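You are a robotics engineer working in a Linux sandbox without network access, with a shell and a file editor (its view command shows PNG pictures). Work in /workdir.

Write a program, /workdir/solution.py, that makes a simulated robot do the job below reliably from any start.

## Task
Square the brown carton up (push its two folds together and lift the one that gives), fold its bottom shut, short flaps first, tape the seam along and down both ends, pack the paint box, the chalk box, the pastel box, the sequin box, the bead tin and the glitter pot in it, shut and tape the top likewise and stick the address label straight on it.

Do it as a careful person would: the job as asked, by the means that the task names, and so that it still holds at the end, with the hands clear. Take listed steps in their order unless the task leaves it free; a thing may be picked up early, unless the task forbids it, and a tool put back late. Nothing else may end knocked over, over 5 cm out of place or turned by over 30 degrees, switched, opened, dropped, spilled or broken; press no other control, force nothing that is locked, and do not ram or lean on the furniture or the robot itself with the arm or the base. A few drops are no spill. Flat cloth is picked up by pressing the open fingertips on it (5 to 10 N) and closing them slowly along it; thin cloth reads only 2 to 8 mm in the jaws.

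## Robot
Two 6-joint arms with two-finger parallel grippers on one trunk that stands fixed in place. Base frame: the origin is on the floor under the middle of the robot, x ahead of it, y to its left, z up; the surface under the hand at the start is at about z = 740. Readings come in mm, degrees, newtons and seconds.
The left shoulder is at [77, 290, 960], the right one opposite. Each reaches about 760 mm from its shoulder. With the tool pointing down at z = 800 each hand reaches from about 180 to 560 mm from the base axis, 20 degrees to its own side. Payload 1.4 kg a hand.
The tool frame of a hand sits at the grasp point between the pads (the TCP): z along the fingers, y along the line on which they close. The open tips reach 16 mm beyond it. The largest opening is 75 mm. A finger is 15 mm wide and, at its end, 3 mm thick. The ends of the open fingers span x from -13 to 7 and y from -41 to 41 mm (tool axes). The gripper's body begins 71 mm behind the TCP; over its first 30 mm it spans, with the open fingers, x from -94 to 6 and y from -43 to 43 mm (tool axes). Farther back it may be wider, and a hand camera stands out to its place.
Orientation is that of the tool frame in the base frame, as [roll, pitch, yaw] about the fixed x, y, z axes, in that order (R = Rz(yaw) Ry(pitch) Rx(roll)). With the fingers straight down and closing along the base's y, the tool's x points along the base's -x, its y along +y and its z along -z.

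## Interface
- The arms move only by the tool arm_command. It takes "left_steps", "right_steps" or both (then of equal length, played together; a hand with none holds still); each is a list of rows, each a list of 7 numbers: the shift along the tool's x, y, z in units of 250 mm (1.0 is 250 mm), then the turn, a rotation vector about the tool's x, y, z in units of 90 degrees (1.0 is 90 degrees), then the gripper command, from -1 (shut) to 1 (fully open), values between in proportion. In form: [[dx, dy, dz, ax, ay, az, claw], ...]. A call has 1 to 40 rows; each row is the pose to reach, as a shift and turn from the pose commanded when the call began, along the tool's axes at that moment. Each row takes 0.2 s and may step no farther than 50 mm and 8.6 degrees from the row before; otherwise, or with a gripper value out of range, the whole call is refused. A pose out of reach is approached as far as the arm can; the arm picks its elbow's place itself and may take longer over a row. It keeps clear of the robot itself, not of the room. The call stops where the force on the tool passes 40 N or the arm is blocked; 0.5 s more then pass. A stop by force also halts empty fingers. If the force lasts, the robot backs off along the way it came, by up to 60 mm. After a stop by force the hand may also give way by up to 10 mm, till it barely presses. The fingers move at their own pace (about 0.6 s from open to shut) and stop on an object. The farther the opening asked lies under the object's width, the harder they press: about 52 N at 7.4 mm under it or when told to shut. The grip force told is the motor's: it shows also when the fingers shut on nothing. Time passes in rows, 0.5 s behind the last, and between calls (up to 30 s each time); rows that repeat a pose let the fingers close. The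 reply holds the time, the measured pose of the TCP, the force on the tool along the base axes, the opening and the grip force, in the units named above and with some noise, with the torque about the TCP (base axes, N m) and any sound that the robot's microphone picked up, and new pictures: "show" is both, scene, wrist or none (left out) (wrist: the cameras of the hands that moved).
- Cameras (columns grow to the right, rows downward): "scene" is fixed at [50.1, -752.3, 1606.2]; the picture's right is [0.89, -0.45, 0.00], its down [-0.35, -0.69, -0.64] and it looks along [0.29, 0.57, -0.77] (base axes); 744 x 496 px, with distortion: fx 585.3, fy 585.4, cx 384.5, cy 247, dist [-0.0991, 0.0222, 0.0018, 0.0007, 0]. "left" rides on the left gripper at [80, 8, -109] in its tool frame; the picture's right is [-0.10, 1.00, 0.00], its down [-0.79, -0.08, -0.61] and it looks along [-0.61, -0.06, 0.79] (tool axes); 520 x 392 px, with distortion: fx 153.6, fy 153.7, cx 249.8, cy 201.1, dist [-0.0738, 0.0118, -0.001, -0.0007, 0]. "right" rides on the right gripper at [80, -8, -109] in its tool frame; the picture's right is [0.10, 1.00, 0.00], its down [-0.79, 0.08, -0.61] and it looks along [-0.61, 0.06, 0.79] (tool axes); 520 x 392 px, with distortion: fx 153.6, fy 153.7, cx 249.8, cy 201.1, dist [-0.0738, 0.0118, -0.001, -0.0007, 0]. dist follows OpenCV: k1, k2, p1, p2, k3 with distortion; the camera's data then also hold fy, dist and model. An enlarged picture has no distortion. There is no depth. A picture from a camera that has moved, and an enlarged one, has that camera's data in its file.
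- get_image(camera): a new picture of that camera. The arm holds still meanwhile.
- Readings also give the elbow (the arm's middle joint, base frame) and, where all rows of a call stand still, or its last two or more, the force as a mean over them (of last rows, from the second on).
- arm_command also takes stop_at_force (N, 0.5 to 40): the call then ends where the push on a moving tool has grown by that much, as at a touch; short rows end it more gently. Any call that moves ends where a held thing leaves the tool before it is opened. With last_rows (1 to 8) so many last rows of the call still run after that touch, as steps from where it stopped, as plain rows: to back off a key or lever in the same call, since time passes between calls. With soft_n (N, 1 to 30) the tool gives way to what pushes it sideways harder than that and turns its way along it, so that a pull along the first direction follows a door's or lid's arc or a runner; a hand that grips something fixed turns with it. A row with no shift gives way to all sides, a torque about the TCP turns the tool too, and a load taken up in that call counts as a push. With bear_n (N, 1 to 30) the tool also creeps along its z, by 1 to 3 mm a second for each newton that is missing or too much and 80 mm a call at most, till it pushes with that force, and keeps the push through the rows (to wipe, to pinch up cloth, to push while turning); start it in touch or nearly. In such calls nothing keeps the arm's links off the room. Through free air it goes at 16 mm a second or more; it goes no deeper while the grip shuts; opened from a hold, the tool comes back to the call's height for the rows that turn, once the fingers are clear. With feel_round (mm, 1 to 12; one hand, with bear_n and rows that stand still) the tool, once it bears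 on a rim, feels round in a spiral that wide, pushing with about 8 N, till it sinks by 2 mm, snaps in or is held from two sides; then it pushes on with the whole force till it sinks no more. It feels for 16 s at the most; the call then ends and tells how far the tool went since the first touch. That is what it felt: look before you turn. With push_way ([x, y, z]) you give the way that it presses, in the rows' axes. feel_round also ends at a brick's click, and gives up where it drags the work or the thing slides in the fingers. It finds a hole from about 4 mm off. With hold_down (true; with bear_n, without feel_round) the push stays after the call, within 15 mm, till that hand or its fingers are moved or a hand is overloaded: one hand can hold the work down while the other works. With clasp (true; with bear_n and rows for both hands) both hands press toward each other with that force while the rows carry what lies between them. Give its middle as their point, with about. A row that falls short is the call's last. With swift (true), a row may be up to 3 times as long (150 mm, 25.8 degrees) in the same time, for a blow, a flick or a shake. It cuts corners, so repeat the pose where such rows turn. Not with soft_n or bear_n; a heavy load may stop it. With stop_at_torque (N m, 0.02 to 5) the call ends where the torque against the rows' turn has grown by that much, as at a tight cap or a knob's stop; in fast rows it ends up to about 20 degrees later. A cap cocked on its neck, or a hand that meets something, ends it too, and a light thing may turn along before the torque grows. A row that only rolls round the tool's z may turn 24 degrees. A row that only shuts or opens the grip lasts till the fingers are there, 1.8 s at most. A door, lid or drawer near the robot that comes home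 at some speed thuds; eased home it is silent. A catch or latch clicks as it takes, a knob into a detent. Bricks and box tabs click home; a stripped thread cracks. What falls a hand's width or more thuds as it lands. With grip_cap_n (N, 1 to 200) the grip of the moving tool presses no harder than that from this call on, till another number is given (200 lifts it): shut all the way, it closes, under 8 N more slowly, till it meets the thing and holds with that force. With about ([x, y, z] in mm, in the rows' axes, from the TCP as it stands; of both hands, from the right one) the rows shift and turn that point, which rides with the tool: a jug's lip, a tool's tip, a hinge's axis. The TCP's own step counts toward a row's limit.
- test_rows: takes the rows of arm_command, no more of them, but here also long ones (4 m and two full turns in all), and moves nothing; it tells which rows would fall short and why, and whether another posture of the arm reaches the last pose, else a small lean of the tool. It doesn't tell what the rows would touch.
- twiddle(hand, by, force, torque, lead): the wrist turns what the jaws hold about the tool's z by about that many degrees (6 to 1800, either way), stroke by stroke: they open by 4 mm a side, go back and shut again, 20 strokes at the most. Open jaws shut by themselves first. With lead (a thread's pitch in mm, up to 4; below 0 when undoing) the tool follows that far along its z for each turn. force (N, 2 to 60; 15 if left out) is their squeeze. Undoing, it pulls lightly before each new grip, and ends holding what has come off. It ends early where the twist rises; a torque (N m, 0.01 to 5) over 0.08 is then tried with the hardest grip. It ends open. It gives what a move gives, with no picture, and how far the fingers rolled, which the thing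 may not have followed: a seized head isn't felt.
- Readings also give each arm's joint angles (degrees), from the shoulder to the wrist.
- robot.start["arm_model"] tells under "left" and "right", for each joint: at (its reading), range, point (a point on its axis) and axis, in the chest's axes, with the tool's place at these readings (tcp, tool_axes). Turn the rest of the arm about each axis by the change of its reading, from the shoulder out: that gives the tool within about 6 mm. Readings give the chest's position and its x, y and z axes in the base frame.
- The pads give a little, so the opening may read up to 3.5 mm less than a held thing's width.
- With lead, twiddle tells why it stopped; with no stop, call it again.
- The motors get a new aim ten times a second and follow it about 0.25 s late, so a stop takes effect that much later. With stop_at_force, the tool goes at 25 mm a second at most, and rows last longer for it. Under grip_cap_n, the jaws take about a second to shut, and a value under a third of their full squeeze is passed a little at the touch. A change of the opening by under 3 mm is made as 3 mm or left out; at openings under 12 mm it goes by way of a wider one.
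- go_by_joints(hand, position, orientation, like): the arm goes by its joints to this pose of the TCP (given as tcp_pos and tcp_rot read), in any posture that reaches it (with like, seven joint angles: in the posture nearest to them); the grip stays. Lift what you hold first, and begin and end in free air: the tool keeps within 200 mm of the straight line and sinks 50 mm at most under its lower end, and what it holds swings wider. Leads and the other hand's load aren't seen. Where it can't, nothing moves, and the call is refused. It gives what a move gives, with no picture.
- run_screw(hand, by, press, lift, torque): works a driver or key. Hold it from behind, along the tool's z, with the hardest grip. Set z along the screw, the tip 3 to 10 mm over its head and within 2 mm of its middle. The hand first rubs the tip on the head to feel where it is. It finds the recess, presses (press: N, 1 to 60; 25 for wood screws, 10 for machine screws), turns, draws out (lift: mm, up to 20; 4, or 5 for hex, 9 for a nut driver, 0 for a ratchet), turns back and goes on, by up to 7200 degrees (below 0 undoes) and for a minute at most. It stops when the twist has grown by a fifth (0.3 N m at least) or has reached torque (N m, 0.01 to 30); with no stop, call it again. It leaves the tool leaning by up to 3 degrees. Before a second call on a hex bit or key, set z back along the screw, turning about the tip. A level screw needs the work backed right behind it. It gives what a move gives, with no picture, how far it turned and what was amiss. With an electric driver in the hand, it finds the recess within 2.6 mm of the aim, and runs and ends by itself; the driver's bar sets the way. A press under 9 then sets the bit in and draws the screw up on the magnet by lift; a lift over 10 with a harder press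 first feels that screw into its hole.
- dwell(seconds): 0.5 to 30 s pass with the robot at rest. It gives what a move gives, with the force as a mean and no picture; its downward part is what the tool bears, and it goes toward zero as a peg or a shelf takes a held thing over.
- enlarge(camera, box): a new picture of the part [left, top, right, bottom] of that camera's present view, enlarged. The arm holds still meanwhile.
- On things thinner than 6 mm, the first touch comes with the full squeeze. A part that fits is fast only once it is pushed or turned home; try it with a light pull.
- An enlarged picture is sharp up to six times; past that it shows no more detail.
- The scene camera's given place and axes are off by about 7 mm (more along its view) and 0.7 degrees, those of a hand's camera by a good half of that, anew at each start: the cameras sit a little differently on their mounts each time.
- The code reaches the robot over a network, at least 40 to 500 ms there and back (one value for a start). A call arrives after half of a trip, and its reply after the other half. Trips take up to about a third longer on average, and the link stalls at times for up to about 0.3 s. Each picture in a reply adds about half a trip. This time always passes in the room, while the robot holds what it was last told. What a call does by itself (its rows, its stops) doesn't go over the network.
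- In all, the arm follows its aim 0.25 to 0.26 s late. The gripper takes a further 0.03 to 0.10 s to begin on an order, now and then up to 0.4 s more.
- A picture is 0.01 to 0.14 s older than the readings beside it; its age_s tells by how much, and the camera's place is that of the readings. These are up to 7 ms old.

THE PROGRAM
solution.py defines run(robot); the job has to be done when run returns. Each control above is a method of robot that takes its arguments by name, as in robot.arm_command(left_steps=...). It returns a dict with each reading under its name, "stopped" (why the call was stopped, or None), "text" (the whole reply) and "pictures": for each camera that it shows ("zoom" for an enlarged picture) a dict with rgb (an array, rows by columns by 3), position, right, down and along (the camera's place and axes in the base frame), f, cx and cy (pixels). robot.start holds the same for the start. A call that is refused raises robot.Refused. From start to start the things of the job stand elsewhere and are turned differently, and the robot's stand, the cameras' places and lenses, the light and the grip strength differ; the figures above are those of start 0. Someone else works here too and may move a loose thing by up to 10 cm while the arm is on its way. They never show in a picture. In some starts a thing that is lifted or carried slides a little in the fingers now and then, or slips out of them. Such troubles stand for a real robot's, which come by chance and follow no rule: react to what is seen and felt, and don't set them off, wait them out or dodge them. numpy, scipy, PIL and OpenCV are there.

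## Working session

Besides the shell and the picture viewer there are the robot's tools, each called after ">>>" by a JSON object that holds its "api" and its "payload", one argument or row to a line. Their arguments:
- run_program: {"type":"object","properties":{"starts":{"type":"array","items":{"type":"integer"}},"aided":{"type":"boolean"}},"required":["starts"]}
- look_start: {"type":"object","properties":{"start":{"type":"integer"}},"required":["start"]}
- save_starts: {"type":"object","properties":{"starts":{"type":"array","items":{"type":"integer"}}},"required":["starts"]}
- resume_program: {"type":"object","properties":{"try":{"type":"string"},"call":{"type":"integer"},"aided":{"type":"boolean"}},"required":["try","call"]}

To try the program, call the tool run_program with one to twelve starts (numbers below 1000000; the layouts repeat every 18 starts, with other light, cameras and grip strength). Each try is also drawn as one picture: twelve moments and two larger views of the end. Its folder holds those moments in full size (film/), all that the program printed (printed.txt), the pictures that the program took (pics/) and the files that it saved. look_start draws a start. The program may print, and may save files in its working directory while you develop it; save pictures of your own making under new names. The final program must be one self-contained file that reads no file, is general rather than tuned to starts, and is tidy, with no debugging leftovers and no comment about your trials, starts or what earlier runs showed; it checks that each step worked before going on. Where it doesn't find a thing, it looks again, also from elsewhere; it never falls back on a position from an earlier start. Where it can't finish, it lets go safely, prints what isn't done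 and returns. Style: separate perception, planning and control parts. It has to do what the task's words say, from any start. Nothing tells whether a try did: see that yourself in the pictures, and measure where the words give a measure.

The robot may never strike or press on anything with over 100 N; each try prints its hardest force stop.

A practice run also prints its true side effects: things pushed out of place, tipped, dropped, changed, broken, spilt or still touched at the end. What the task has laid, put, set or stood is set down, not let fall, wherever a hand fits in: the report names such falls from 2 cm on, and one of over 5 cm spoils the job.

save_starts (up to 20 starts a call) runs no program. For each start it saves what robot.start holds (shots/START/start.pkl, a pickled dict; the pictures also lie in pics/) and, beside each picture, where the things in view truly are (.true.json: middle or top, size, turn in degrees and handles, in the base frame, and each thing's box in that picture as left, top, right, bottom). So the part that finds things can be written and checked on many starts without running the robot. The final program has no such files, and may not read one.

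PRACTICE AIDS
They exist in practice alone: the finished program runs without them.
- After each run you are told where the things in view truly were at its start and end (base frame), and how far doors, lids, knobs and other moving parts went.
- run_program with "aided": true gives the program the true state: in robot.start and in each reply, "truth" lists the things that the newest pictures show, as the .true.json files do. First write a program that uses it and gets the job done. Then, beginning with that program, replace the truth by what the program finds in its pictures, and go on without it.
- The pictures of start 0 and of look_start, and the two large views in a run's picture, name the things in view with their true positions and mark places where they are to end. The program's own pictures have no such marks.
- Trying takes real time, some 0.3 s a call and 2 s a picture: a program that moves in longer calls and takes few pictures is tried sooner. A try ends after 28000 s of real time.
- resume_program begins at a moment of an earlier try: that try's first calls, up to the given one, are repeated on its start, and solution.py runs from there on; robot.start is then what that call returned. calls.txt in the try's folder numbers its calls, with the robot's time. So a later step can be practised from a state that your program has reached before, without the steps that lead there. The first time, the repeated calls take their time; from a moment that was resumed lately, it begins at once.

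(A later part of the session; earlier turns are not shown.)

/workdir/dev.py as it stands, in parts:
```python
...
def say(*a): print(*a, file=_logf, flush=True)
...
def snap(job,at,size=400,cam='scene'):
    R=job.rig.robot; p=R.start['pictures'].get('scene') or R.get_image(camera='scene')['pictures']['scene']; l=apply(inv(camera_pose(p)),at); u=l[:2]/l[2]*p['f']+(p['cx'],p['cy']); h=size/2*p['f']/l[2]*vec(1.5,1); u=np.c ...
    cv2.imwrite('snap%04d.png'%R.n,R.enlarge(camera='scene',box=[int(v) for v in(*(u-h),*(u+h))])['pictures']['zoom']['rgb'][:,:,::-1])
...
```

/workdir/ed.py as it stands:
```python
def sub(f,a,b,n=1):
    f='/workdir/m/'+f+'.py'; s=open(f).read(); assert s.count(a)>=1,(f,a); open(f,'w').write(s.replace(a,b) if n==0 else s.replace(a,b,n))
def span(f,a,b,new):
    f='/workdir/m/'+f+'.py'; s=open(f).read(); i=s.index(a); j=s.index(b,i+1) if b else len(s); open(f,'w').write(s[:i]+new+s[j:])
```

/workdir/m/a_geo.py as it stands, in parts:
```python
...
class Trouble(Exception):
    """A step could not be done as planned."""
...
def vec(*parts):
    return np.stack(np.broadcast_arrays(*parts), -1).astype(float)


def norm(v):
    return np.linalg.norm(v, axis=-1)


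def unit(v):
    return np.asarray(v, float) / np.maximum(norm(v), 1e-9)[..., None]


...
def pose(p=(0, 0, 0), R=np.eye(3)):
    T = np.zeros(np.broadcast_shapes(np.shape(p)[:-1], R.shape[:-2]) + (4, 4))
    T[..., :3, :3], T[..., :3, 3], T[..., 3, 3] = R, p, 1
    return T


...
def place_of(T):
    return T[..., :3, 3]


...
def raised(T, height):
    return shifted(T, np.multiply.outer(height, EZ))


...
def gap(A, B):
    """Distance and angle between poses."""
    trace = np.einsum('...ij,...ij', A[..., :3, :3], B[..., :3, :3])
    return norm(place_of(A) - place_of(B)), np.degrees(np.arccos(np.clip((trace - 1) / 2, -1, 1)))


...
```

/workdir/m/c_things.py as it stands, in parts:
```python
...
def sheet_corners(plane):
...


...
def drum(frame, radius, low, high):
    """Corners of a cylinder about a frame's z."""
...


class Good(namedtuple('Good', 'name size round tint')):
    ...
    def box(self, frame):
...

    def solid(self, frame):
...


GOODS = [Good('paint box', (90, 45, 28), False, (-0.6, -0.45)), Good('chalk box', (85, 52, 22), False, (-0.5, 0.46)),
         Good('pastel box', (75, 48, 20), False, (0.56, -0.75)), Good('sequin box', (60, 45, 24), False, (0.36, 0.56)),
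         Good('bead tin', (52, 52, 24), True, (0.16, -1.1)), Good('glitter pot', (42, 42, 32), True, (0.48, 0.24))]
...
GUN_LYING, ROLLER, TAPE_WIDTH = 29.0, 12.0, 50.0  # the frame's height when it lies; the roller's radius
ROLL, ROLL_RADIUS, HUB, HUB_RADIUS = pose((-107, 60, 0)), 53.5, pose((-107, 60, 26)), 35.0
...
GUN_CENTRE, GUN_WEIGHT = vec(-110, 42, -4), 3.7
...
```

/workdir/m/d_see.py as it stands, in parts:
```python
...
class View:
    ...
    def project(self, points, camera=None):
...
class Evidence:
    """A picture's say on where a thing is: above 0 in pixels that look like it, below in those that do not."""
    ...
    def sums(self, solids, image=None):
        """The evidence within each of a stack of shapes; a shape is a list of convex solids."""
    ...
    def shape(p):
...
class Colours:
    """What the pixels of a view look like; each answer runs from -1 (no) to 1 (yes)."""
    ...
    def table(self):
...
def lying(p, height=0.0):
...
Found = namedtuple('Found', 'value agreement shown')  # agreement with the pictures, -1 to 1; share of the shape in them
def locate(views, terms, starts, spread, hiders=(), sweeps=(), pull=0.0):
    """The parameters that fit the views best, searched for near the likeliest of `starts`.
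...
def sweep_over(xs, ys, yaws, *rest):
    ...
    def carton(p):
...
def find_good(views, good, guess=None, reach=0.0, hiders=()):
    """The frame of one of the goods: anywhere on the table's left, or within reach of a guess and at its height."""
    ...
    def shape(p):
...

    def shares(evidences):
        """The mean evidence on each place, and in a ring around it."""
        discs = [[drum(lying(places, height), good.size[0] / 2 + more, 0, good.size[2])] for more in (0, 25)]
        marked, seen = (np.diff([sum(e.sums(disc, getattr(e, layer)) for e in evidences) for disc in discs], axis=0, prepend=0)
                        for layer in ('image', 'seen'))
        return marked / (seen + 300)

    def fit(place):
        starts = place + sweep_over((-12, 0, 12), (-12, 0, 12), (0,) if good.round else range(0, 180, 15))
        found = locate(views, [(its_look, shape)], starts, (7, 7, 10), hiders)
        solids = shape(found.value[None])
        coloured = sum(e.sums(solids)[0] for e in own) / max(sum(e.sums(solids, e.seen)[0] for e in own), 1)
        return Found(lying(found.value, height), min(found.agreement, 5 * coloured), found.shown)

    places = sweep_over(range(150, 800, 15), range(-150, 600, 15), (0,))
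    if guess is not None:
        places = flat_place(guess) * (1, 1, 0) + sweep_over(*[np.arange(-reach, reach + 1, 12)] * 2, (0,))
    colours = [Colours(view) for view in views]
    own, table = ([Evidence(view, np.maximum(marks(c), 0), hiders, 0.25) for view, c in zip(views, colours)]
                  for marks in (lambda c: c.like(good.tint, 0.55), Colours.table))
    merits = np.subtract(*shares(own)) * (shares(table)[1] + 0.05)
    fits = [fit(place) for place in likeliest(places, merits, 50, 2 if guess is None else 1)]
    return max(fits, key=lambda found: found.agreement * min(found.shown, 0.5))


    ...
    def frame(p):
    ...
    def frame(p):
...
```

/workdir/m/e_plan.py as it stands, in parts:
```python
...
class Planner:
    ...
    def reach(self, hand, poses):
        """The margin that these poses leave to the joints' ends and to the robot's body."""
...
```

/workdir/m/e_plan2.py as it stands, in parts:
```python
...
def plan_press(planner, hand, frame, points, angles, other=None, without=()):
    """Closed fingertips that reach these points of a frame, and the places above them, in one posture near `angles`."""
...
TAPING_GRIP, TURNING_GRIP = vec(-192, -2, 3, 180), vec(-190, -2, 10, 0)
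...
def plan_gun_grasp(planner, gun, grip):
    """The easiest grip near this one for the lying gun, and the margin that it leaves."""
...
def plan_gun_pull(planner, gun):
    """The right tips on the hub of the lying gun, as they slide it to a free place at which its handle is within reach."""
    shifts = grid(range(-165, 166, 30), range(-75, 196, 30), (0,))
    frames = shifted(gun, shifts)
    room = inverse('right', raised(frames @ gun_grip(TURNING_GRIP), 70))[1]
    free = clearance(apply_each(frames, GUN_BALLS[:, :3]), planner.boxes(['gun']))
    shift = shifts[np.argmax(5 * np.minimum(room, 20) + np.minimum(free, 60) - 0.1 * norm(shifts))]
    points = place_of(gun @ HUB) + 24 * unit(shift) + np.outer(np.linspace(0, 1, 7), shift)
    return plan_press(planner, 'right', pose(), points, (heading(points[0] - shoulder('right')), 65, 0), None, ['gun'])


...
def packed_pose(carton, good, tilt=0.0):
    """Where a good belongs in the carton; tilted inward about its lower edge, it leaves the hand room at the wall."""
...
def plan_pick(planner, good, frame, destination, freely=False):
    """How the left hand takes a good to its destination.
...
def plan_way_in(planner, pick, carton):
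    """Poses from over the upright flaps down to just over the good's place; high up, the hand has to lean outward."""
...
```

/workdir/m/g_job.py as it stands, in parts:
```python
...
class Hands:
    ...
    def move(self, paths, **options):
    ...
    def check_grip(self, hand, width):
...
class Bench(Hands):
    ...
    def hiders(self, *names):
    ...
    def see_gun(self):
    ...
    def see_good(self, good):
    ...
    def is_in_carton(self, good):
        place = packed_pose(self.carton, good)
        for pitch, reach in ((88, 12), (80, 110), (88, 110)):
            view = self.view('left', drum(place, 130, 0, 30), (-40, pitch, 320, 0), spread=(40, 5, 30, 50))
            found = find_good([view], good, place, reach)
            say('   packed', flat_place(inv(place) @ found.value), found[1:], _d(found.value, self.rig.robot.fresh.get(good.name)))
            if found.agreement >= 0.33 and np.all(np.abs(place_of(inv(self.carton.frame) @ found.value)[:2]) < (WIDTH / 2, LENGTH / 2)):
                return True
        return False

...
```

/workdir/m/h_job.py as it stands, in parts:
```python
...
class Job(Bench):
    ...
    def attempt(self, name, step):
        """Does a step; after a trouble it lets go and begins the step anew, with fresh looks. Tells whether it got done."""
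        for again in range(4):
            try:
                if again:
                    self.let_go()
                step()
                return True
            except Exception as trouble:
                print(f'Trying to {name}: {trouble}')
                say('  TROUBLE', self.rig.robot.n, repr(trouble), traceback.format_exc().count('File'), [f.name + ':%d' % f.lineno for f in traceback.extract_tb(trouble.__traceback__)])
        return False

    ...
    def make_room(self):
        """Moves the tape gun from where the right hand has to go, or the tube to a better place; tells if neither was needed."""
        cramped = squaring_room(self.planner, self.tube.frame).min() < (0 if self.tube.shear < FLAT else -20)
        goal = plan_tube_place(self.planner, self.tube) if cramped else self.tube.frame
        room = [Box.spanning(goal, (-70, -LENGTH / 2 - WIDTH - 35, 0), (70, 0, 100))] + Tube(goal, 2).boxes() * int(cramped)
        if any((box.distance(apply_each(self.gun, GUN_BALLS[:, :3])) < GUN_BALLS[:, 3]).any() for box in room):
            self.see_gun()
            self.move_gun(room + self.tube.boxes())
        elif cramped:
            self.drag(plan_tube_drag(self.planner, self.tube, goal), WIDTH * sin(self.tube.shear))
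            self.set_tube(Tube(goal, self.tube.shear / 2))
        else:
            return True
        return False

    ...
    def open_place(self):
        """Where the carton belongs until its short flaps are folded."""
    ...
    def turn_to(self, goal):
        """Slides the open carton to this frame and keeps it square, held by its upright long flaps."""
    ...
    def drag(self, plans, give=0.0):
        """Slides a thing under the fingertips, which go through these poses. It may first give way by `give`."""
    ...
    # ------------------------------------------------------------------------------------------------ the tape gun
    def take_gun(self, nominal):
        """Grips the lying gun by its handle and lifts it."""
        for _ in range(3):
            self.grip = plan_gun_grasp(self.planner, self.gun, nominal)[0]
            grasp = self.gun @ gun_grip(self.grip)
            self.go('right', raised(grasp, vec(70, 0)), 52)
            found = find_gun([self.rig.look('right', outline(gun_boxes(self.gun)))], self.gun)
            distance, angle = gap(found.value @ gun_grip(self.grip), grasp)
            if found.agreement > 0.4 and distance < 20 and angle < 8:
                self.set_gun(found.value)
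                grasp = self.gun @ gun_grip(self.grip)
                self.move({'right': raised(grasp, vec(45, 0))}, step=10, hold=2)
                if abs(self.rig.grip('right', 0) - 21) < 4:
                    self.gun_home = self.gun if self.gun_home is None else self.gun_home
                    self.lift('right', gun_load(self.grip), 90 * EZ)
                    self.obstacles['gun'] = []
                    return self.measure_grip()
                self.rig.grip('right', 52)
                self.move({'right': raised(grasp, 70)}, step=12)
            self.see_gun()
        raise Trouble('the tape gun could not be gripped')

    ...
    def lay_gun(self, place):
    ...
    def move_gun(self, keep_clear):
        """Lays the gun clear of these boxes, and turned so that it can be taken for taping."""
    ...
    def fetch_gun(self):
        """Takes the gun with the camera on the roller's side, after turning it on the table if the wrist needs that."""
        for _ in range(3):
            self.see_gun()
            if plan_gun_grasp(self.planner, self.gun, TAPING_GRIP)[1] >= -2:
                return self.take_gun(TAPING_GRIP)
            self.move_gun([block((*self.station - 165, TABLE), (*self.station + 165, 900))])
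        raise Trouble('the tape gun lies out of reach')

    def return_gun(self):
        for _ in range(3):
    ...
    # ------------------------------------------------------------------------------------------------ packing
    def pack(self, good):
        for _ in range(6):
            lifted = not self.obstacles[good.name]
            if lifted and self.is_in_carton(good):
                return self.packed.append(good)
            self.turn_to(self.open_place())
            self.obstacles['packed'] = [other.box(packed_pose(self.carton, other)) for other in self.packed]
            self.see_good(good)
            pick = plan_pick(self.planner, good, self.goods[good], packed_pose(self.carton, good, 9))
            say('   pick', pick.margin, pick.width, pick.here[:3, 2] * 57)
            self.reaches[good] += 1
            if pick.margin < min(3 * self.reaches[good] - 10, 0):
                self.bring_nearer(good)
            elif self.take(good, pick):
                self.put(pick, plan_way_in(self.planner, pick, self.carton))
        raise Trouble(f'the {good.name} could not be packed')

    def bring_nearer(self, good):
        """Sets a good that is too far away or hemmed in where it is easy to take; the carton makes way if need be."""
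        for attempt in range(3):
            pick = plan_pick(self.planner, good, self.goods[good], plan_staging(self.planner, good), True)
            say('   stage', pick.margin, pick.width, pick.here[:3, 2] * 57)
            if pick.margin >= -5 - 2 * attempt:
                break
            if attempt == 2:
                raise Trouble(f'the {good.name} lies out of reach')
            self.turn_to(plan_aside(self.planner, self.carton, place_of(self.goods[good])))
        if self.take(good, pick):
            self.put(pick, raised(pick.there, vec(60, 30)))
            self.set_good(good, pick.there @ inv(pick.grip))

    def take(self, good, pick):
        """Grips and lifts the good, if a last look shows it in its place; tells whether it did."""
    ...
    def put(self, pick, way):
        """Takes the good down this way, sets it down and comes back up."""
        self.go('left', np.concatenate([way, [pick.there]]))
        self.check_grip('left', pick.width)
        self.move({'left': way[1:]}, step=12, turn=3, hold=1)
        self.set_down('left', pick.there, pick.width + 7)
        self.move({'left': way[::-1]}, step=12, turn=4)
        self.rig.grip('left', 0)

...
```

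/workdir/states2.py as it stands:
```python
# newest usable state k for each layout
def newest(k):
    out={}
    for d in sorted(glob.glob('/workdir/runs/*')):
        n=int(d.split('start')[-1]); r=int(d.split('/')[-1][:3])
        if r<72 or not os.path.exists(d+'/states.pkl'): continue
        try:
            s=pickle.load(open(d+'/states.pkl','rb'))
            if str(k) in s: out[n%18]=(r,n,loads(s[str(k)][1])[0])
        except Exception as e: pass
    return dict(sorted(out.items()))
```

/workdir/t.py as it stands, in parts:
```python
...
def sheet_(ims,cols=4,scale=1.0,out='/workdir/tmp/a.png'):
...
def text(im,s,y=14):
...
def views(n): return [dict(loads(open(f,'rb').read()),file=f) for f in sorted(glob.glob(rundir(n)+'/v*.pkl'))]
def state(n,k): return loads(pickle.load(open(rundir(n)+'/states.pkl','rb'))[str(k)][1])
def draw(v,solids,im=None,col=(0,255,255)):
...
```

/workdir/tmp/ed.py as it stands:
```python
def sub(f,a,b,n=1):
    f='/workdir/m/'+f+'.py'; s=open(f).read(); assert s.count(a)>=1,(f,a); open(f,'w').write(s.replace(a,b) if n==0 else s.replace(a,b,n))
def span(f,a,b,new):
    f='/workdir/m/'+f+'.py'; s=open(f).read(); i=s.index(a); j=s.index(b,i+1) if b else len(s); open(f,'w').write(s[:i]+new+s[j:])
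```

```bash
cd /workdir && ./py - <<'E'
from ed import *
sub('h_job','''    def take_gun(self, nominal):
''','''    def reach_gun(self):
        """Looks for the gun, and pulls it nearer if its handle lies out of reach."""
        for _ in range(3):
            self.see_gun()
            if max(plan_gun_grasp(self.planner, self.gun, grip)[1] for grip in (TAPING_GRIP, TURNING_GRIP)) > -6:
                return
            self.gun_home = self.gun if self.gun_home is None else self.gun_home
            self.drag({'right': plan_gun_pull(self.planner, self.gun)})
        raise Trouble('the tape gun lies out of reach')

    def take_gun(self, nominal):
''')
sub('h_job','''                self.move({'right': raised(grasp, 70)}, step=12)
            self.see_gun()
''','''                self.move({'right': raised(grasp, 70)}, step=12)
            self.reach_gun()
''')
sub('h_job','''            self.see_gun()
            self.move_gun(room''','''            self.reach_gun()
            self.move_gun(room''')
sub('h_job','''            self.see_gun()
            if plan_gun_grasp(self.planner, self.gun, TAPING_GRIP)[1] >= -2:''','''            self.reach_gun()
            if plan_gun_grasp(self.planner, self.gun, TAPING_GRIP)[1] >= -2:''')
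sub('h_job','''            self.see_gun()
            distance, angle = gap(self.gun @ pose(GUN_CENTRE)''','''            self.reach_gun()
            distance, angle = gap(self.gun @ pose(GUN_CENTRE)''')
sub('h_job','''        raise Trouble('the tape gun lies out of reach')

    def return_gun''','''        raise Trouble('the tape gun could not be turned')

    def return_gun''')
E
cat > tmp/fp.py <<'E'
from t import *
exec(open('states2.py').read())
ims=[]
for run in [(87,s) for s in (36,37,39,41,44,46,48,50,51,52,53)]:
    j=state(run,2)[0]
    vs=[d for d in views(run) if d['tag']=='1' and d['view'].hand=='left'][-2:]
    V=[d['view'] for d in vs]
    for good in GOODS:
        hid=j.hiders('carton')+[sheet_corners(j.sheet)]+[drum(j.goods[good],70,0,good.size[2])]
        f=find_good(V,good,hiders=hid)
        if f.agreement>0.15 and f.shown>0.6:
            p=place_of(f.value)[:2]
            o=min(GOODS,key=lambda g:norm(place_of(j.goods[g])[:2]-p))
            print(run,good.name,'%.2f %.2f'%f[1:],p.round(),o.name,norm(place_of(j.goods[o])[:2]-p).round())
            u=V[0].project(place_of(f.value)).astype(int); im=draw(V[0],[good.solid(f.value)])
            im=np.pad(im,((50,50),(50,50),(0,0)))[u[1]:u[1]+100,u[0]:u[0]+100]
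            if im.shape[:2]==(100,100): ims.append(text(cv2.resize(im,None,fx=2,fy=2),good.name[:6]+' %.2f'%f[1]))
sheet_(ims,7)
E
./py - < tmp/fp.py
```

```text
(87, 36) sequin box 0.32 0.92 [362. 515.] pastel box 294.0
(87, 37) sequin box 0.17 0.93 [412. 514.] chalk box 312.0
(87, 39) pastel box 0.28 0.81 [199.  39.] chalk box 271.0
(87, 39) sequin box 0.34 0.90 [463. 556.] sequin box 130.0
(87, 44) pastel box 0.63 0.61 [176. -86.] chalk box 387.0Traceback (most recent call last):
  File "<stdin>", line 5, in <module>
  File "/workdir/t.py", line 20, in state
    def state(n,k): return loads(pickle.load(open(rundir(n)+'/states.pkl','rb'))[str(k)][1])
                                 ~~~~~~~~~~~~~~~~~~~~~~~~~~~~~~~~~~~~~~~~~~~~~~~^^^^^^^^
KeyError: '2'
```

View /workdir/tmp/a.png

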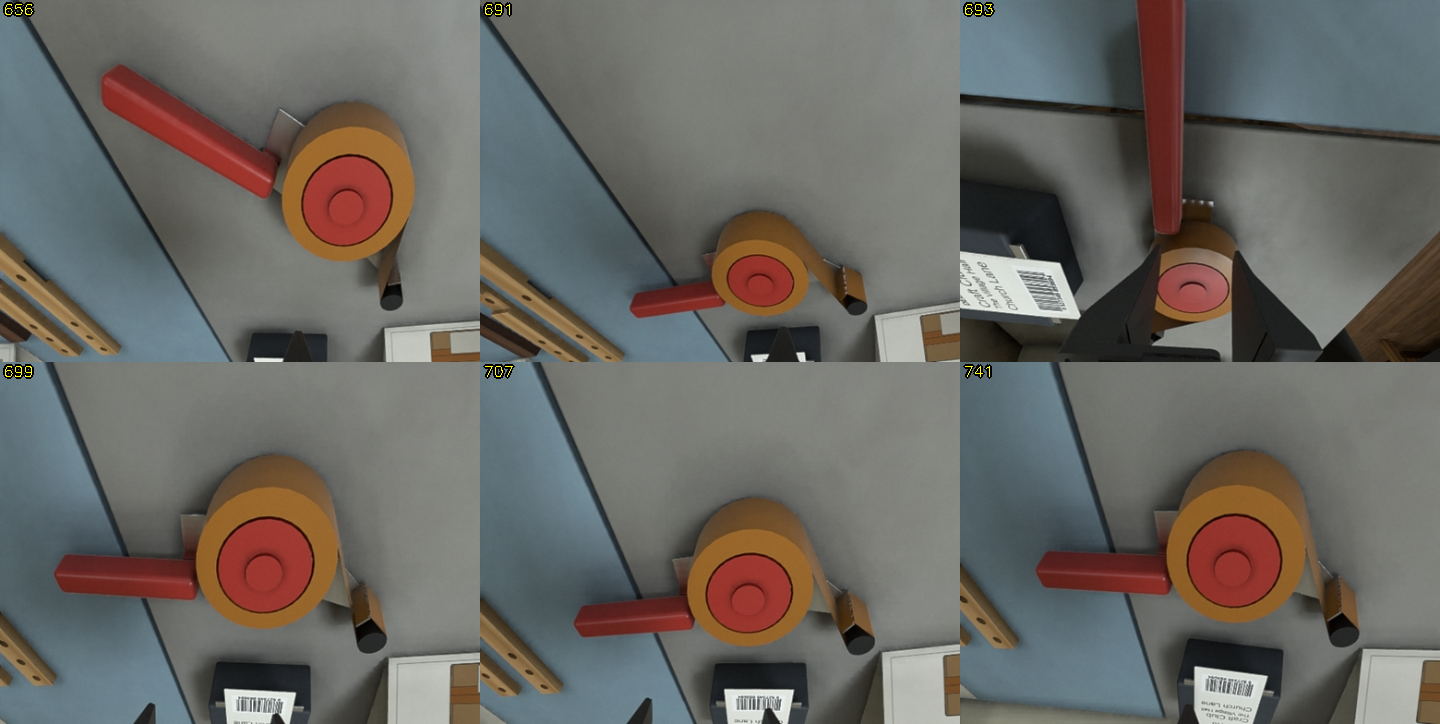

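```bash
cd /workdir && sed -i 's/44,46,48/44,48/' tmp/fp.py && ./py - < tmp/fp.py
```

```text
(87, 36) sequin box 0.32 0.92 [362. 515.] pastel box 294.0
(87, 37) sequin box 0.17 0.93 [412. 514.] chalk box 312.0
(87, 39) pastel box 0.28 0.81 [199.  39.] chalk box 271.0
(87, 39) sequin box 0.34 0.90 [463. 556.] sequin box 130.0
(87, 44) pastel box 0.63 0.61 [176. -86.] chalk box 387.0
(87, 48) pastel box 0.16 0.88 [211.  19.] paint box 366.0
(87, 48) sequin box 0.50 0.73 [478. 596.] sequin box 142.0
(87, 50) sequin box 0.18 0.91 [367. 518.] glitter pot 271.0
(87, 51) pastel box 0.24 0.89 [212.  -9.] chalk box 294.0
(87, 51) sequin box 0.47 0.92 [466. 543.] paint box 208.0
(87, 52) sequin box 0.32 0.90 [467. 536.] chalk box 183.0
(87, 53) sequin box 0.35 0.73 [469. 599.] pastel box 122.0
```

View /workdir/tmp/a.png

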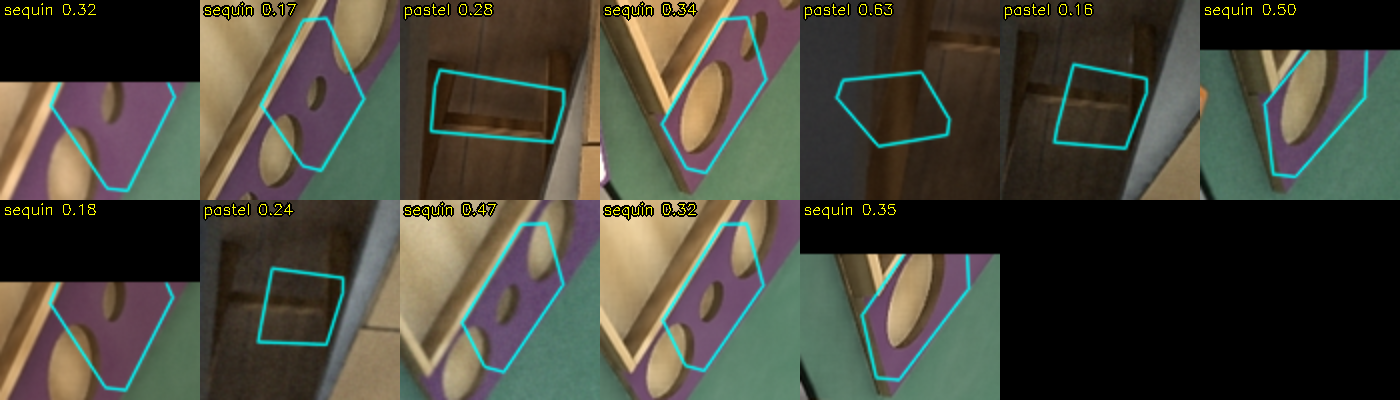

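```bash
cd /workdir && cat > tmp/fp2.py <<'E'
from t import *
exec(open('states2.py').read())
def ring(V,good,frame,hid):
    ev=[Evidence(v,np.maximum(Colours(v).table(),0),hid,0.25) for v in V]
    discs=[[drum(frame[None],good.size[0]/2+m,0,good.size[2])] for m in (6,30)]
    a,b=(np.diff([sum(e.sums(d,getattr(e,l)) for e in ev) for d in discs],axis=0)[0,0] for l in ('image','seen'))
    return a/max(b,1)
out=[]
for L,(r,n,j) in newest(2).items():
    run=(r,n)
    vs=[d for d in views(run) if d['tag']=='1' and d['view'].hand=='left'][-2:]
    if len(vs)<2: continue
    V=[d['view'] for d in vs]
    hid0=j.hiders('carton')+[sheet_corners(j.sheet)]
    s=' '.join('%.2f'%ring(V,g,j.goods[g],hid0) for g in GOODS)
    for good in GOODS[2:4]:
        hid=hid0+[drum(j.goods[good],70,0,good.size[2])]
        f=find_good(V,good,hiders=hid); t=find_good(V,good,hiders=hid0)
        s+=' | %s true %.2f false %.2f ring %.2f'%(good.name[:6],t[1],f[1],ring(V,good,f.value,hid0))
    print(run,s)
E
./py - < tmp/fp2.py
```

```text
(87, 36) 0.81 0.84 0.95 0.92 0.92 0.95 | pastel true 0.39 false 0.00 ring 0.97 | sequin true 0.44 false 0.32 ring 0.01
(87, 37) 0.52 0.59 0.98 0.78 0.57 0.70 | pastel true 0.49 false 0.12 ring 0.20 | sequin true 0.52 false 0.17 ring 0.01
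(86, 20) 1.00 0.95 1.00 0.93 0.98 1.00 | pastel true 0.37 false 0.20 ring 0.44 | sequin true 0.55 false 0.62 ring 0.01
(87, 39) 0.98 0.97 0.98 0.45 0.98 1.00 | pastel true 0.55 false 0.28 ring 0.12 | sequin true 0.61 false 0.34 ring 0.01
(87, 40) 0.72 0.86 0.41 0.95 0.86 0.91 | pastel true 0.56 false 0.41 ring 0.15 | sequin true 0.55 false 0.20 ring 0.01
(87, 41) 1.00 1.00 0.86 1.00 0.99 1.00 | pastel true 0.41 false 0.16 ring 0.38 | sequin true 0.46 false 0.62 ring 0.00
(82, 6) 0.99 0.92 0.95 1.00 0.99 0.97 | pastel true 0.47 false 0.16 ring 0.11 | sequin true 0.53 false 0.66 ring 0.00
(86, 25) 0.70 0.65 0.62 0.80 0.70 0.61 | pastel true 0.56 false 0.82 ring 0.00 | sequin true 0.59 false 0.15 ring 0.01
(87, 44) 0.92 1.00 0.97 0.93 0.92 0.93 | pastel true 0.40 false 0.63 ring 0.00 | sequin true 0.53 false 0.09 ring 0.01
(82, 9) 0.86 0.98 0.87 0.87 0.98 0.88 | pastel true 0.50 false 0.19 ring 0.64 | sequin true 0.52 false 0.46 ring 0.01
(82, 11) 0.99 0.92 0.98 0.47 0.98 0.96 | pastel true 0.46 false 0.00 ring 1.00 | sequin true 0.59 false 0.61 ring 0.01
(87, 48) 0.99 1.00 0.57 0.48 0.97 0.98 | pastel true 0.63 false 0.16 ring 0.26 | sequin true 0.60 false 0.50 ring 0.01
(82, 13) 0.89 0.92 0.92 0.80 0.99 0.91 | pastel true 0.46 false 0.00 ring 0.67 | sequin true 0.46 false 0.07 ring 0.01
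(87, 50) 0.65 0.82 1.00 0.73 0.85 0.73 | pastel true 0.53 false -0.10 ring 0.44 | sequin true 0.55 false 0.18 ring 0.01
(87, 51) 0.88 0.98 0.54 0.98 1.00 0.94 | pastel true 0.43 false 0.24 ring 0.14 | sequin true 0.36 false 0.47 ring 0.01
(87, 52) 0.97 0.80 1.00 0.99 0.91 0.92 | pastel true 0.44 false 0.24 ring 0.00 | sequin true 0.45 false 0.32 ring 0.01
(87, 53) 1.00 1.00 0.61 0.94 0.97 0.94 | pastel true 0.63 false 0.16 ring 0.06 | sequin true 0.65 false 0.35 ring 0.01
```

```bash
cd /workdir && ./py - <<'E'
from ed import *
span('d_see','''    def shares(evidences):
        """The mean''','''    places = sweep_over(range(150, 800''','''    def shares(evidences, places):
        """The mean evidence on each place, and in a ring around it."""
        discs = [[drum(lying(places, height), good.size[0] / 2 + more, 0, good.size[2])] for more in (0, 25)]
        marked, seen = (np.diff([sum(e.sums(disc, getattr(e, layer)) for e in evidences) for disc in discs], axis=0, prepend=0)
                        for layer in ('image', 'seen'))
        return marked / (seen + 300)

    def fit(place):
        """A good has to show its own colour, and bare table around it unless it is packed."""
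        starts = place + sweep_over((-12, 0, 12), (-12, 0, 12), (0,) if good.round else range(0, 180, 15))
        found = locate(views, [(its_look, shape)], starts, (7, 7, 10), hiders)
        solids = shape(found.value[None])
        coloured = sum(e.sums(solids)[0] for e in own) / max(sum(e.sums(solids, e.seen)[0] for e in own), 1)
        apart = 1 if height else 1.6 * shares(table, found.value[None])[1, 0]
        return Found(lying(found.value, height), min(found.agreement, 5 * coloured, apart), found.shown)

''')
sub('d_see','''np.subtract(*shares(own)) * (shares(table)[1] + 0.05)''','''np.subtract(*shares(own, places)) * (shares(table, places)[1] + 0.05)''')
E
cat > tmp/fp3.py <<'E'
from t import *
exec(open('states2.py').read())
for L,(r,n,j) in newest(2).items():
    run=(r,n)
    vs=[d for d in views(run) if d['tag']=='1' and d['view'].hand=='left'][-2:]
    V=[d['view'] for d in vs]
    hid0=j.hiders('carton')+[sheet_corners(j.sheet)]; s=''
    for good in GOODS:
        t=find_good(V,good,hiders=hid0); e=norm(place_of(t.value-j.goods[good]))
        s+=' %.2f%s'%(t[1],'' if e<12 else '!%d'%e)
        if good in GOODS[2:4]:
            f=find_good(V,good,hiders=hid0+[drum(j.goods[good],70,0,good.size[2])]); s+='(%.2f)'%f[1]
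    print(run,s)
E
./py - < tmp/fp3.py
```

```text
(87, 36)  0.47 0.47 0.39(0.00) 0.44(0.02) 0.76!14 0.75
(87, 37)  0.56 0.59 0.49(0.12) 0.52(0.02) 0.72 0.75
(86, 20)  0.31 0.52 0.37(0.20) 0.55(0.02) 0.61 0.80
(87, 39)  0.58 0.55 0.55(0.17) 0.61(0.02) 0.70 0.77
(87, 40)  0.51 0.62 0.56(0.22) 0.55(0.02) 0.67 0.79
(87, 41)  0.53 0.60 0.41(0.16) 0.46(0.01) 0.63 0.80
(82, 6)  0.61 0.54 0.47(0.12) 0.53(0.01) 0.68 0.83
(86, 25)  0.59 0.64 0.56(0.04) 0.59(0.01) 0.72 0.79
(87, 44)  0.55 0.53 0.40(0.14) 0.53(0.01) 0.68 0.80
(82, 9)  0.55 0.59 0.50(0.19) 0.52(0.02) 0.65 0.78Traceback (most recent call last):
  File "<stdin>", line 9, in <module>
  File "/workdir/m/d_see.py", line 447, in find_good
    fits = [fit(place) for place in likeliest(places, merits, 50, 2 if guess is None else 1)]
            ~~~^^^^^^^
  File "/workdir/m/d_see.py", line 434, in fit
    found = locate(views, [(its_look, shape)], starts, (7, 7, 10), hiders)
  File "/workdir/m/d_see.py", line 343, in locate
    agreed, shown, whole = np.transpose([(e.sums(solids)[0], e.sums(solids, e.seen)[0], e.area(solids)) for e in fine[0]])
    ^^^^^^^^^^^^^^^^^^^^
ValueError: not enough values to unpack (expected 3, got 0)
```

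```bash
cd /workdir && ./py - <<'E'
from ed import *
span('h_job','''    def pack(self, good):''','''    def bring_nearer''','''    def pack(self, good):
        """A good that has been lifted before may have slipped into the carton."""
        if self.obstacles[good.name] or not self.is_in_carton(good):
            self.fetch(good)
        self.packed.append(good)

    def fetch(self, good):
        for _ in range(6):
            self.turn_to(self.open_place())
            self.obstacles['packed'] = [other.box(packed_pose(self.carton, other)) for other in self.packed]
            self.see_good(good)
            pick = plan_pick(self.planner, good, self.goods[good], packed_pose(self.carton, good, 9))
            say('   pick', pick.margin, pick.width, pick.here[:3, 2] * 57)
            self.reaches[good] += 1
            if pick.margin < min(3 * self.reaches[good] - 10, 0):
                self.bring_nearer(good)
            elif self.take(good, pick):
                return self.put(pick, plan_way_in(self.planner, pick, self.carton))
        raise Trouble(f'the {good.name} could not be packed')

''')
sub('h_job','''        self.move({'left': way[1:]}, step=12, turn=3, hold=1)
        self.set_down''','''        self.move({'left': way[1:]}, step=12, turn=3, hold=1)
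        self.check_grip('left', pick.width)
        self.set_down''')
sub('g_job','''if found.agreement >= 0.33 and np.all(''','''if found.agreement >= 0.14 and np.all(''')
E
cat > exp/soft.py <<'E'
_ct=Job.check_tape; _pack=Job.pack
def ct(self):
    _ct(self); snap(self, place_of(raised(self.carton.frame, self.carton.top)), 330)
Job.check_tape=ct
def experiment(job): job.attempt('take the hands clear', job.stand_back)
E
cat > exp/pull.py <<'E'
def experiment(job):
    job.see_gun(); job.gun_home=job.gun
    place=lying(vec(*GOAL),GUN_LYING)
    job.take_gun(TURNING_GRIP); job.lay_gun(place); job.see_gun()
    shift=vec(70,-45,0); points=place_of(job.gun@HUB)+24*unit(shift)+np.outer(np.linspace(0,1,7),shift)
    job.drag({'right':plan_press(job.planner,'right',pose(),points,(-20,65,0),None,['gun'])})
    job.station=vec(420,-80)
    job.attempt('fetch',job.fetch_gun); job.attempt('lay',job.let_go); job.attempt('return',job.return_gun)
GOAL=(505,-370,85)
E
R="87.40:2" U=2 ./mk exp/pull.py
```

```text
resume 087_start40 54
06:30:59
```

>>> {"api": "resume_program", "payload": {
  "try": "087_start40",
  "call": 54,
  "aided": true
}}

```text
start 40: the program ran to its end; ended at 305 s after 113 calls; force stops 0; side effects: none; picture: runs/088_start40/film.png
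truly, at the start (base frame, mm): brown carton middle [441.0, -61.0, 742.0], turned -110.0 degrees; paint box middle [465.0, 187.0, 754.0], turned 158.0 degrees; brown carton inside top [400.0, -45.0, 828.0], turned -110.0 degrees; chalk box middle [345.0, 187.0, 751.0], turned -102.0 degrees; pastel box middle [447.0, 299.0, 750.0], turned -51.0 degrees; sequin box middle [589.0, 113.0, 752.0], turned 129.0 degrees; bead tin middle [569.0, 216.0, 752.0], turned -116.0 degrees; glitter pot middle [677.0, 190.0, 756.0], turned 167.0 degrees; address label middle [681.0, -525.0, 815.0], turned -95.0 degrees; brown carton back bottom flap middle [294.0, -187.0, 752.0], turned to 0.0 degrees (shut 90.0, open 0.0); brown carton front bottom flap middle [353.0, -28.0, 742.0], turned to 0.0 degrees (shut 90.0, open 0.0); wooden gift tray middle [350.0, 480.0, 755.0], turned -90.0 degrees; brown carton right bottom flap middle [285.0, -221.0, 745.0], turned to -0.0 degrees (shut 90.0, open 0.0); brown carton back wall middle [382.0, -220.0, 752.0], turned to 178.0 degrees (shut 90.0, open 0.0); brown carton left bottom flap middle [369.0, 4.0, 749.0], turned to 0.0 degrees (shut 90.0, open 0.0); brown carton left wall middle [454.0, -28.0, 749.0], turned to 2.0 degrees (shut 90.0, open 0.0)
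truly, at the end (base frame, mm): brown carton middle [441.0, -61.0, 742.0], turned -110.0 degrees; paint box middle [465.0, 187.0, 754.0], turned 158.0 degrees; brown carton inside top [400.0, -45.0, 828.0], turned -110.0 degrees; chalk box middle [345.0, 187.0, 751.0], turned -102.0 degrees; pastel box middle [447.0, 299.0, 750.0], turned -51.0 degrees; sequin box middle [589.0, 113.0, 752.0], turned 129.0 degrees; bead tin middle [569.0, 216.0, 752.0], turned -116.0 degrees; glitter pot middle [677.0, 190.0, 756.0], turned 167.0 degrees; address label middle [681.0, -525.0, 815.0], turned -95.0 degrees; red tape gun middle [449.0, -468.0, 769.0], turned 25.0 degrees; brown carton right top flap middle [454.0, -284.0, 745.0], turned to -0.0 degrees (shut 90.0, open 0.0); brown carton back top flap middle [470.0, -253.0, 752.0], turned to 0.0 degrees (shut 90.0, open 0.0); brown carton back wall middle [382.0, -220.0, 752.0], turned to 178.0 degrees (shut 90.0, open 0.0); brown carton right bottom flap middle [285.0, -221.0, 745.0], turned to -0.0 degrees (shut 90.0, open 0.0); brown carton back bottom flap middle [294.0, -187.0, 752.0], turned to 0.0 degrees (shut 90.0, open 0.0); label feeder middle [706.0, -527.0, 777.0], turned -95.0 degrees
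truly, parts that move: brown carton back bottom flap turns from 90 (shut) to 0 (open) degrees: 0 at the start, 0 to 0 on the way, 0 at the end; brown carton front bottom flap turns from 90 (shut) to 0 (open) degrees: 0 at the start, 0 to 0 on the way, 0 at the end; brown carton right bottom flap turns from 90 (shut) to 0 (open) degrees: -0 at the start, -0 to -0 on the way, -0 at the end; brown carton back wall turns from 90 (shut) to 0 (open) degrees: 178 at the start, 178 to 178 on the way, 178 at the end; brown carton left bottom flap turns from 90 (shut) to 0 (open) degrees: 0 at the start, 0 to 0 on the way, 0 at the end; brown carton left wall turns from 90 (shut) to 0 (open) degrees: 2 at the start, 2 to 2 on the way, 2 at the end; brown carton back top flap turns from 90 (shut) to 0 (open) degrees: 0 at the start, 0 to 0 on the way, 0 at the end; brown carton front top flap turns from 90 (shut) to 0 (open) degrees: 0 at the start, 0 to 0 on the way, 0 at the end
Trying to fetch: a move was stopped: stopped in row 9 (right hand): the held thing left the tool; the commanded pose is now the measured one
```

```bash
cd /workdir && grep -v "fit" runs/088_start40/dev.txt | cut -c1-150 | sed 's/ F \[.*o / o/'
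```

```text
  mv 55 r [ 411. -458.  960.] err [ 2. -0. -3.] 1d o0.0
  SEE 56 gun [ 593.6 -453.7   24.6] err [-2.1  6.3  1.6]
  mv 57 r [ 409. -502.  823.] err [-1.  0.  2.] 0d o52.1
  mv 59 r [ 405. -509.  754.] err [ 0. -1.  3.] 0d o52.1
  mv 60 r [ 405. -509.  753.] err [ 0. -0.  2.] 0d o21.8
  mv 61 r [ 404. -507.  837.] err [-0.  2. -4.] 1d o21.8
  mv 62 r [ 457. -554.  822.] err [ 1. -1.  1.] 0d o21.8
  mv 65 r [ 457. -555.  767.] err [ 1. -2.  4.] 0d o21.8
  mv 66 r [ 456. -554.  753.] err [-0. -1.  4.] 0d o21.8
  mv 67 r [ 455. -554.  753.] err [-1. -0.  4.] 0d o51.8
  mv 68 r [ 455. -554.  815.] err [-1. -0. -6.] 1d o51.8
  mv 69 r [ 457. -554.  817.] err [ 0. -1. -4.] 0d o0.0
  mv 70 r [ 405. -485.  951.] err [-0.  1. -2.] 0d o0.0
  SEE 71 gun [ 499.3 -361.    85.8] err [-4.5  4.6  0.8]
  mv 72 r [ 452. -476.  832.] err [0. 0. 2.] 0d o0.0
  mv 73 r [ 452. -476.  805.] err [ 0. -0.  2.] 0d o0.0
  mv 74 r [ 444. -473.  793.] err [-8.  3. -2.] 2d o0.0
  mv 75 r [ 456. -481.  793.] err [-7.  2. -2.] 1d o0.0
  mv 76 r [ 462. -484.  794.] err [-2.  0. -0.] 0d o0.0
  mv 77 r [ 476. -491.  794.] err [ 1.  0. -0.] 0d o0.0
  mv 78 r [ 488. -499.  793.] err [ 1.  0. -0.] 1d o0.0
  mv 79 r [ 499. -505.  793.] err [ 1.  1. -0.] 0d o0.0
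  mv 80 r [ 510. -513.  793.] err [ 0.  1. -0.] 0d o0.0
  mv 81 r [ 523. -521.  793.] err [ 1. -0. -0.] 1d o0.0
  mv 82 r [ 522. -520.  826.] err [-1.  2. -7.] 0d o0.0
  mv 83 r [ 407. -472.  956.] err [ 2. -0. -0.] 0d o0.0
  SEE 84 gun [ 569.5 -401.3   85.8] err [-6.1  7.2  0.8]
  mv 85 r [ 497. -482.  831.] err [-3. -2.  1.] 1d o0.0
  mv 86 r [ 500. -482.  806.] err [-0. -2.  3.] 0d o0.0
  mv 87 r [ 490. -477.  789.] err [-10.   3.  -6.] 2d o0.0
  mv 88 r [ 486. -444.  785.] err [-12.   3. -10.] 3d o0.0
  mv 89 r [ 487. -444.  785.] err [-11.   3.  -2.] 2d o0.0
  mv 90 r [ 493. -444.  786.] err [-5.  4.  1.] 1d o0.0
  mv 91 r [ 494. -443.  786.] err [-3.  4.  0.] 1d o0.0
  mv 92 r [ 498. -443.  787.] err [0. 5. 1.] 1d o0.0
  mv 93 r [ 507. -422.  786.] err [12. -7. -1.] 3d o0.0
  mv 94 r [ 505. -418.  784.] err [10. -3. -2.] 2d o0.0
  mv 95 r [ 501. -414.  783.] err [ 6.  1. -1.] 1d o0.0
  mv 96 r [ 501. -414.  783.] err [ 6.  1. -1.] 1d o0.0
  mv 97 r [ 500. -414.  783.] err [ 5.  1. -0.] 1d o0.0
  mv 98 r [ 446. -369.  753.] err [-47.  13. -30.] 10d o0.0
  mv 99 r [ 479. -375.  758.] err [-13.   8. -19.] 3d o0.0
  mv 100 r [ 491. -379.  763.] err [ -2.   4. -14.] 1d o0.0
  mv 101 r [ 494. -380.  764.] err [  1.   2. -13.] 1d o0.0
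  mv 102 r [ 494. -382.  764.] err [  1.   1. -13.] 0d o0.0
  mv 103 r [ 487. -353.  761.] err [ -3.  -3. -16.] 1d o0.0
  mv 104 r [ 488. -351.  761.] err [ -2.  -2. -16.] 1d o0.0
  mv 105 r [ 490. -351.  761.] err [ -0.  -1. -16.] 0d o0.0
  mv 106 r [ 491. -350.  762.] err [  1.  -0. -15.] 0d o0.0
  mv 107 r [ 491. -350.  762.] err [  1.   0. -15.] 0d o0.0
  mv 108 r [ 491. -317.  762.] err [  4.   0. -15.] 1d o0.0
  mv 109 r [ 488. -317.  761.] err [  0.   0. -16.] 1d o0.0
  mv 110 r [ 488. -317.  761.] err [ -0.  -0. -16.] 1d o0.0
  mv 111 r [ 488. -317.  761.] err [ -0.  -0. -16.] 1d o0.0
  mv 112 r [ 487. -317.  761.] err [ -0.  -0. -16.] 1d o0.0
  mv 113 r [ 484. -286.  760.] err [ -1.  -1. -17.] 1d o0.0
  mv 114 r [ 483. -285.  761.] err [ -2.  -0. -16.] 1d o0.0
  mv 115 r [ 484. -285.  761.] err [ -1.  -0. -16.] 1d o0.0
  mv 116 r [ 486. -285.  763.] err [  1.  -0. -14.] 0d o0.0
  mv 117 r [ 486. -285.  762.] err [  1.   0. -15.] 0d o0.0
  mv 118 r [ 484. -285.  798.] err [-2. -1. -4.] 0d o0.0
  mv 119 r [ 473. -514.  948.] err [ 0. -1. -4.] 0d o0.0
  SEE 120 gun [ 612.3 -413.    55.1] err [-4.1  3.9  1.1]
  mv 121 r [ 477. -553.  823.] err [ 0. -1.  2.] 1d o52.3
  mv 123 r [ 479. -552.  755.] err [0. 0. 4.] 0d o52.3
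  mv 124 r [ 479. -552.  754.] err [0. 1. 3.] 0d o21.8
  ! 125 arm_command stopped in row 9 (right hand): the held thing left the tool; the commanded pose is now the measured one
  mv 125 r [ 486. -552.  822.] err [0. 0. 0.] 0d o0.0
  TROUBLE 125 Trouble('a move was stopped: stopped in row 9 (right hand): the held thing left the tool; the commanded pose is now the measured one') 6
  mv 126 l [ 306.  349. 1135.] err [-0. -0.  1.] 0d o0.0
  mv 127 r [ 487. -552.  894.] err [ 1. -1.  3.] 1d o0.0
  mv 128 l [ 306.  349. 1135.] err [ 0. -0.  1.] 0d o0.0
  mv 129 r [ 487. -553.  894.] err [ 1. -1.  3.] 1d o0.0
  mv 132 r [ 474. -486.  955.] err [-2.  0. -3.] 1d o0.0
  SEE 133 gun [ 616.8 -423.    55.1] err [-3.6  5.9  1.1]
  mv 134 r [ 480. -560.  823.] err [-1.  1.  2.] 1d o51.6
  mv 136 r [ 484. -563.  755.] err [1. 0. 4.] 0d o51.6
  mv 137 r [ 484. -563.  754.] err [ 1. -0.  3.] 0d o21.8
  mv 138 r [ 484. -561.  835.] err [ 1.  1. -6.] 0d o21.8
   grip [-192.   -2.    2.  180.] [-191.6    6.     0.6  180. ]
  mv 140 l [ 371.  349. 1149.] err [-3.  0.  0.] 0d o0.0
  mv 141 r [ 510. -520.  881.] err [ 1. -1. -4.] 0d o21.8
  mv 142 l [ 371.  349. 1149.] err [-3.  0.  0.] 0d o0.0
  mv 143 r [ 482. -563.  840.] err [-0. -1. -1.] 0d o21.8
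  mv 146 r [ 485. -564.  766.] err [ 2. -1.  3.] 1d o21.8
  mv 147 r [ 481. -565.  755.] err [-1. -2.  6.] 0d o21.8
  mv 148 r [ 481. -566.  755.] err [-2. -3.  6.] 0d o41.8
  mv 149 r [ 483. -563.  835.] err [ 0. -0. -6.] 0d o41.8
  mv 150 r [ 482. -563.  837.] err [-1. -0. -4.] 0d o0.0
  mv 151 r [ 476. -501.  945.] err [-1. -1. -4.] 1d o0.0
  SEE 152 gun [ 616.4 -428.8   54.3] err [-2.2  4.7  1.3]
  mv 153 r [ 482. -563.  824.] err [ 2. -1.  3.] 1d o51.6
  mv 155 r [ 478. -571.  755.] err [-0. -1.  4.] 0d o51.6
  mv 156 r [ 478. -571.  755.] err [-0. -1.  4.] 0d o21.8
  mv 157 r [ 479. -571.  835.] err [ 1. -1. -7.] 0d o21.8
  mv 158 r [ 409. -503.  817.] err [-1. -1. -4.] 0d o21.8
  mv 161 r [ 410. -504.  766.] err [ 0. -1.  2.] 0d o21.8
  mv 162 r [ 408. -503.  755.] err [-1. -1.  6.] 0d o21.8
  mv 163 r [ 408. -503.  755.] err [-2. -1.  6.] 0d o51.8
  mv 164 r [ 408. -502.  817.] err [-2.  0. -4.] 0d o51.8
  mv 165 r [ 409. -501.  818.] err [-1.  1. -3.] 0d o0.0
  mv 166 r [ 409. -458.  954.] err [ 1. -1. -1.] 0d o0.0
  SEE 167 gun [ 595.9 -446.7   25.5] err [-2.6  6.   0.5]
== end call 167 t 305 real 141 views 12
```

```bash
cd /workdir && ./py - <<'E'
from ed import *
sub('e_plan2','''points = place_of(gun @ HUB) + 24 * unit(shift) + np.outer(np.linspace(0, 1, 7), shift)''','''points = place_of(gun @ HUB) + np.outer(np.linspace(0, 1, 9), shift)''')
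E
R="87.40:2" U=2 ./mk exp/pull.py
```

```text
resume 087_start40 54
06:37:04
```

>>> {"api": "resume_program", "payload": {
  "try": "087_start40",
  "call": 54,
  "aided": true
}}

```text
start 40: the program ran to its end; ended at 120 s after 7 calls; force stops 0; side effects: none; picture: runs/089_start40/film.png
truly, at the start (base frame, mm): brown carton middle [441.0, -61.0, 742.0], turned -110.0 degrees; paint box middle [465.0, 187.0, 754.0], turned 158.0 degrees; brown carton inside top [400.0, -45.0, 828.0], turned -110.0 degrees; chalk box middle [345.0, 187.0, 751.0], turned -102.0 degrees; pastel box middle [447.0, 299.0, 750.0], turned -51.0 degrees; sequin box middle [589.0, 113.0, 752.0], turned 129.0 degrees; bead tin middle [569.0, 216.0, 752.0], turned -116.0 degrees; glitter pot middle [677.0, 190.0, 756.0], turned 167.0 degrees; address label middle [681.0, -525.0, 815.0], turned -95.0 degrees; brown carton back bottom flap middle [294.0, -187.0, 752.0], turned to 0.0 degrees (shut 90.0, open 0.0); brown carton front bottom flap middle [353.0, -28.0, 742.0], turned to 0.0 degrees (shut 90.0, open 0.0); wooden gift tray middle [350.0, 480.0, 755.0], turned -90.0 degrees; brown carton right bottom flap middle [285.0, -221.0, 745.0], turned to -0.0 degrees (shut 90.0, open 0.0); brown carton back wall middle [382.0, -220.0, 752.0], turned to 178.0 degrees (shut 90.0, open 0.0); brown carton left bottom flap middle [369.0, 4.0, 749.0], turned to 0.0 degrees (shut 90.0, open 0.0); brown carton left wall middle [454.0, -28.0, 749.0], turned to 2.0 degrees (shut 90.0, open 0.0)
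truly, at the end (base frame, mm): paint box middle [465.0, 187.0, 754.0], turned 158.0 degrees; brown carton inside top [400.0, -45.0, 828.0], turned -110.0 degrees; chalk box middle [345.0, 187.0, 751.0], turned -102.0 degrees; pastel box middle [447.0, 299.0, 750.0], turned -51.0 degrees; sequin box middle [589.0, 113.0, 752.0], turned 129.0 degrees; bead tin middle [569.0, 216.0, 752.0], turned -116.0 degrees; glitter pot middle [677.0, 190.0, 756.0], turned 167.0 degrees; address label middle [681.0, -525.0, 815.0], turned -95.0 degrees; red tape gun middle [443.0, -478.0, 769.0], turned 25.0 degrees; brown carton right top flap middle [454.0, -284.0, 745.0], turned to -0.0 degrees (shut 90.0, open 0.0); brown carton right wall middle [369.0, -253.0, 745.0], turned to 2.0 degrees (shut 90.0, open 0.0); brown carton back top flap middle [470.0, -253.0, 752.0], turned to 0.0 degrees (shut 90.0, open 0.0); label feeder middle [706.0, -527.0, 777.0], turned -95.0 degrees; brown carton back wall middle [382.0, -220.0, 752.0], turned to 178.0 degrees (shut 90.0, open 0.0); brown carton right bottom flap middle [285.0, -221.0, 745.0], turned to -0.0 degrees (shut 90.0, open 0.0); brown carton back bottom flap middle [294.0, -187.0, 752.0], turned to 0.0 degrees (shut 90.0, open 0.0)
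truly, parts that move: brown carton back bottom flap turns from 90 (shut) to 0 (open) degrees: 0 at the start, 0 to 0 on the way, 0 at the end; brown carton front bottom flap turns from 90 (shut) to 0 (open) degrees: 0 at the start, 0 to 0 on the way, 0 at the end; brown carton right bottom flap turns from 90 (shut) to 0 (open) degrees: -0 at the start, -0 to -0 on the way, -0 at the end; brown carton back wall turns from 90 (shut) to 0 (open) degrees: 178 at the start, 178 to 178 on the way, 178 at the end; brown carton left bottom flap turns from 90 (shut) to 0 (open) degrees: 0 at the start, 0 to 0 on the way, 0 at the end; brown carton left wall turns from 90 (shut) to 0 (open) degrees: 2 at the start, 2 to 2 on the way, 2 at the end; brown carton back top flap turns from 90 (shut) to 0 (open) degrees: 0 at the start, 0 to 0 on the way, 0 at the end; brown carton right top flap turns from 90 (shut) to 0 (open) degrees: -0 at the start, -0 to -0 on the way, -0 at the end
EXC ry: _hmove(self, paths, **k)
         ~~~~~~^^^^^^^^^^^^^^^^^^
  File "solution.py", line 1852, in move
    raise Trouble(f'a move was stopped: {stopped}')
<run_path>.Trouble: a move was stopped: stopped in row 8 (right hand): the held thing left the tool; the commanded pose is now the measured one
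```

```bash
cd /workdir && grep -v "fit" runs/089_start40/dev.txt | cut -c1-150 | sed 's/ F \[.*o / o/' | awk '/SEE 84/{p=1} p' | head -42
```

```text
(no output)
```

```bash
cd /workdir && sed -i 's/for again in range(4):/for again in range(6):/' m/h_job.py && cat > exp/pull.py <<'E'
def experiment(job):
    job.see_gun(); job.gun_home=job.gun
    place=lying(vec(*GOAL),GUN_LYING)
    def a(): job.see_gun(); job.take_gun(TURNING_GRIP); job.lay_gun(place)
    job.attempt('a',a); job.see_gun()
    shift=vec(70,-45,0); points=place_of(job.gun@HUB)+np.outer(np.linspace(0,1,7),shift)
    job.drag({'right':plan_press(job.planner,'right',pose(),points,(-20,65,0),None,['gun'])})
    say('PULL'); job.attempt('return',job.return_gun)
GOAL=(505,-370,85)
E
R="87.40:2" U=2 ./mk exp/pull.py
```

```text
resume 087_start40 54
06:37:47
```

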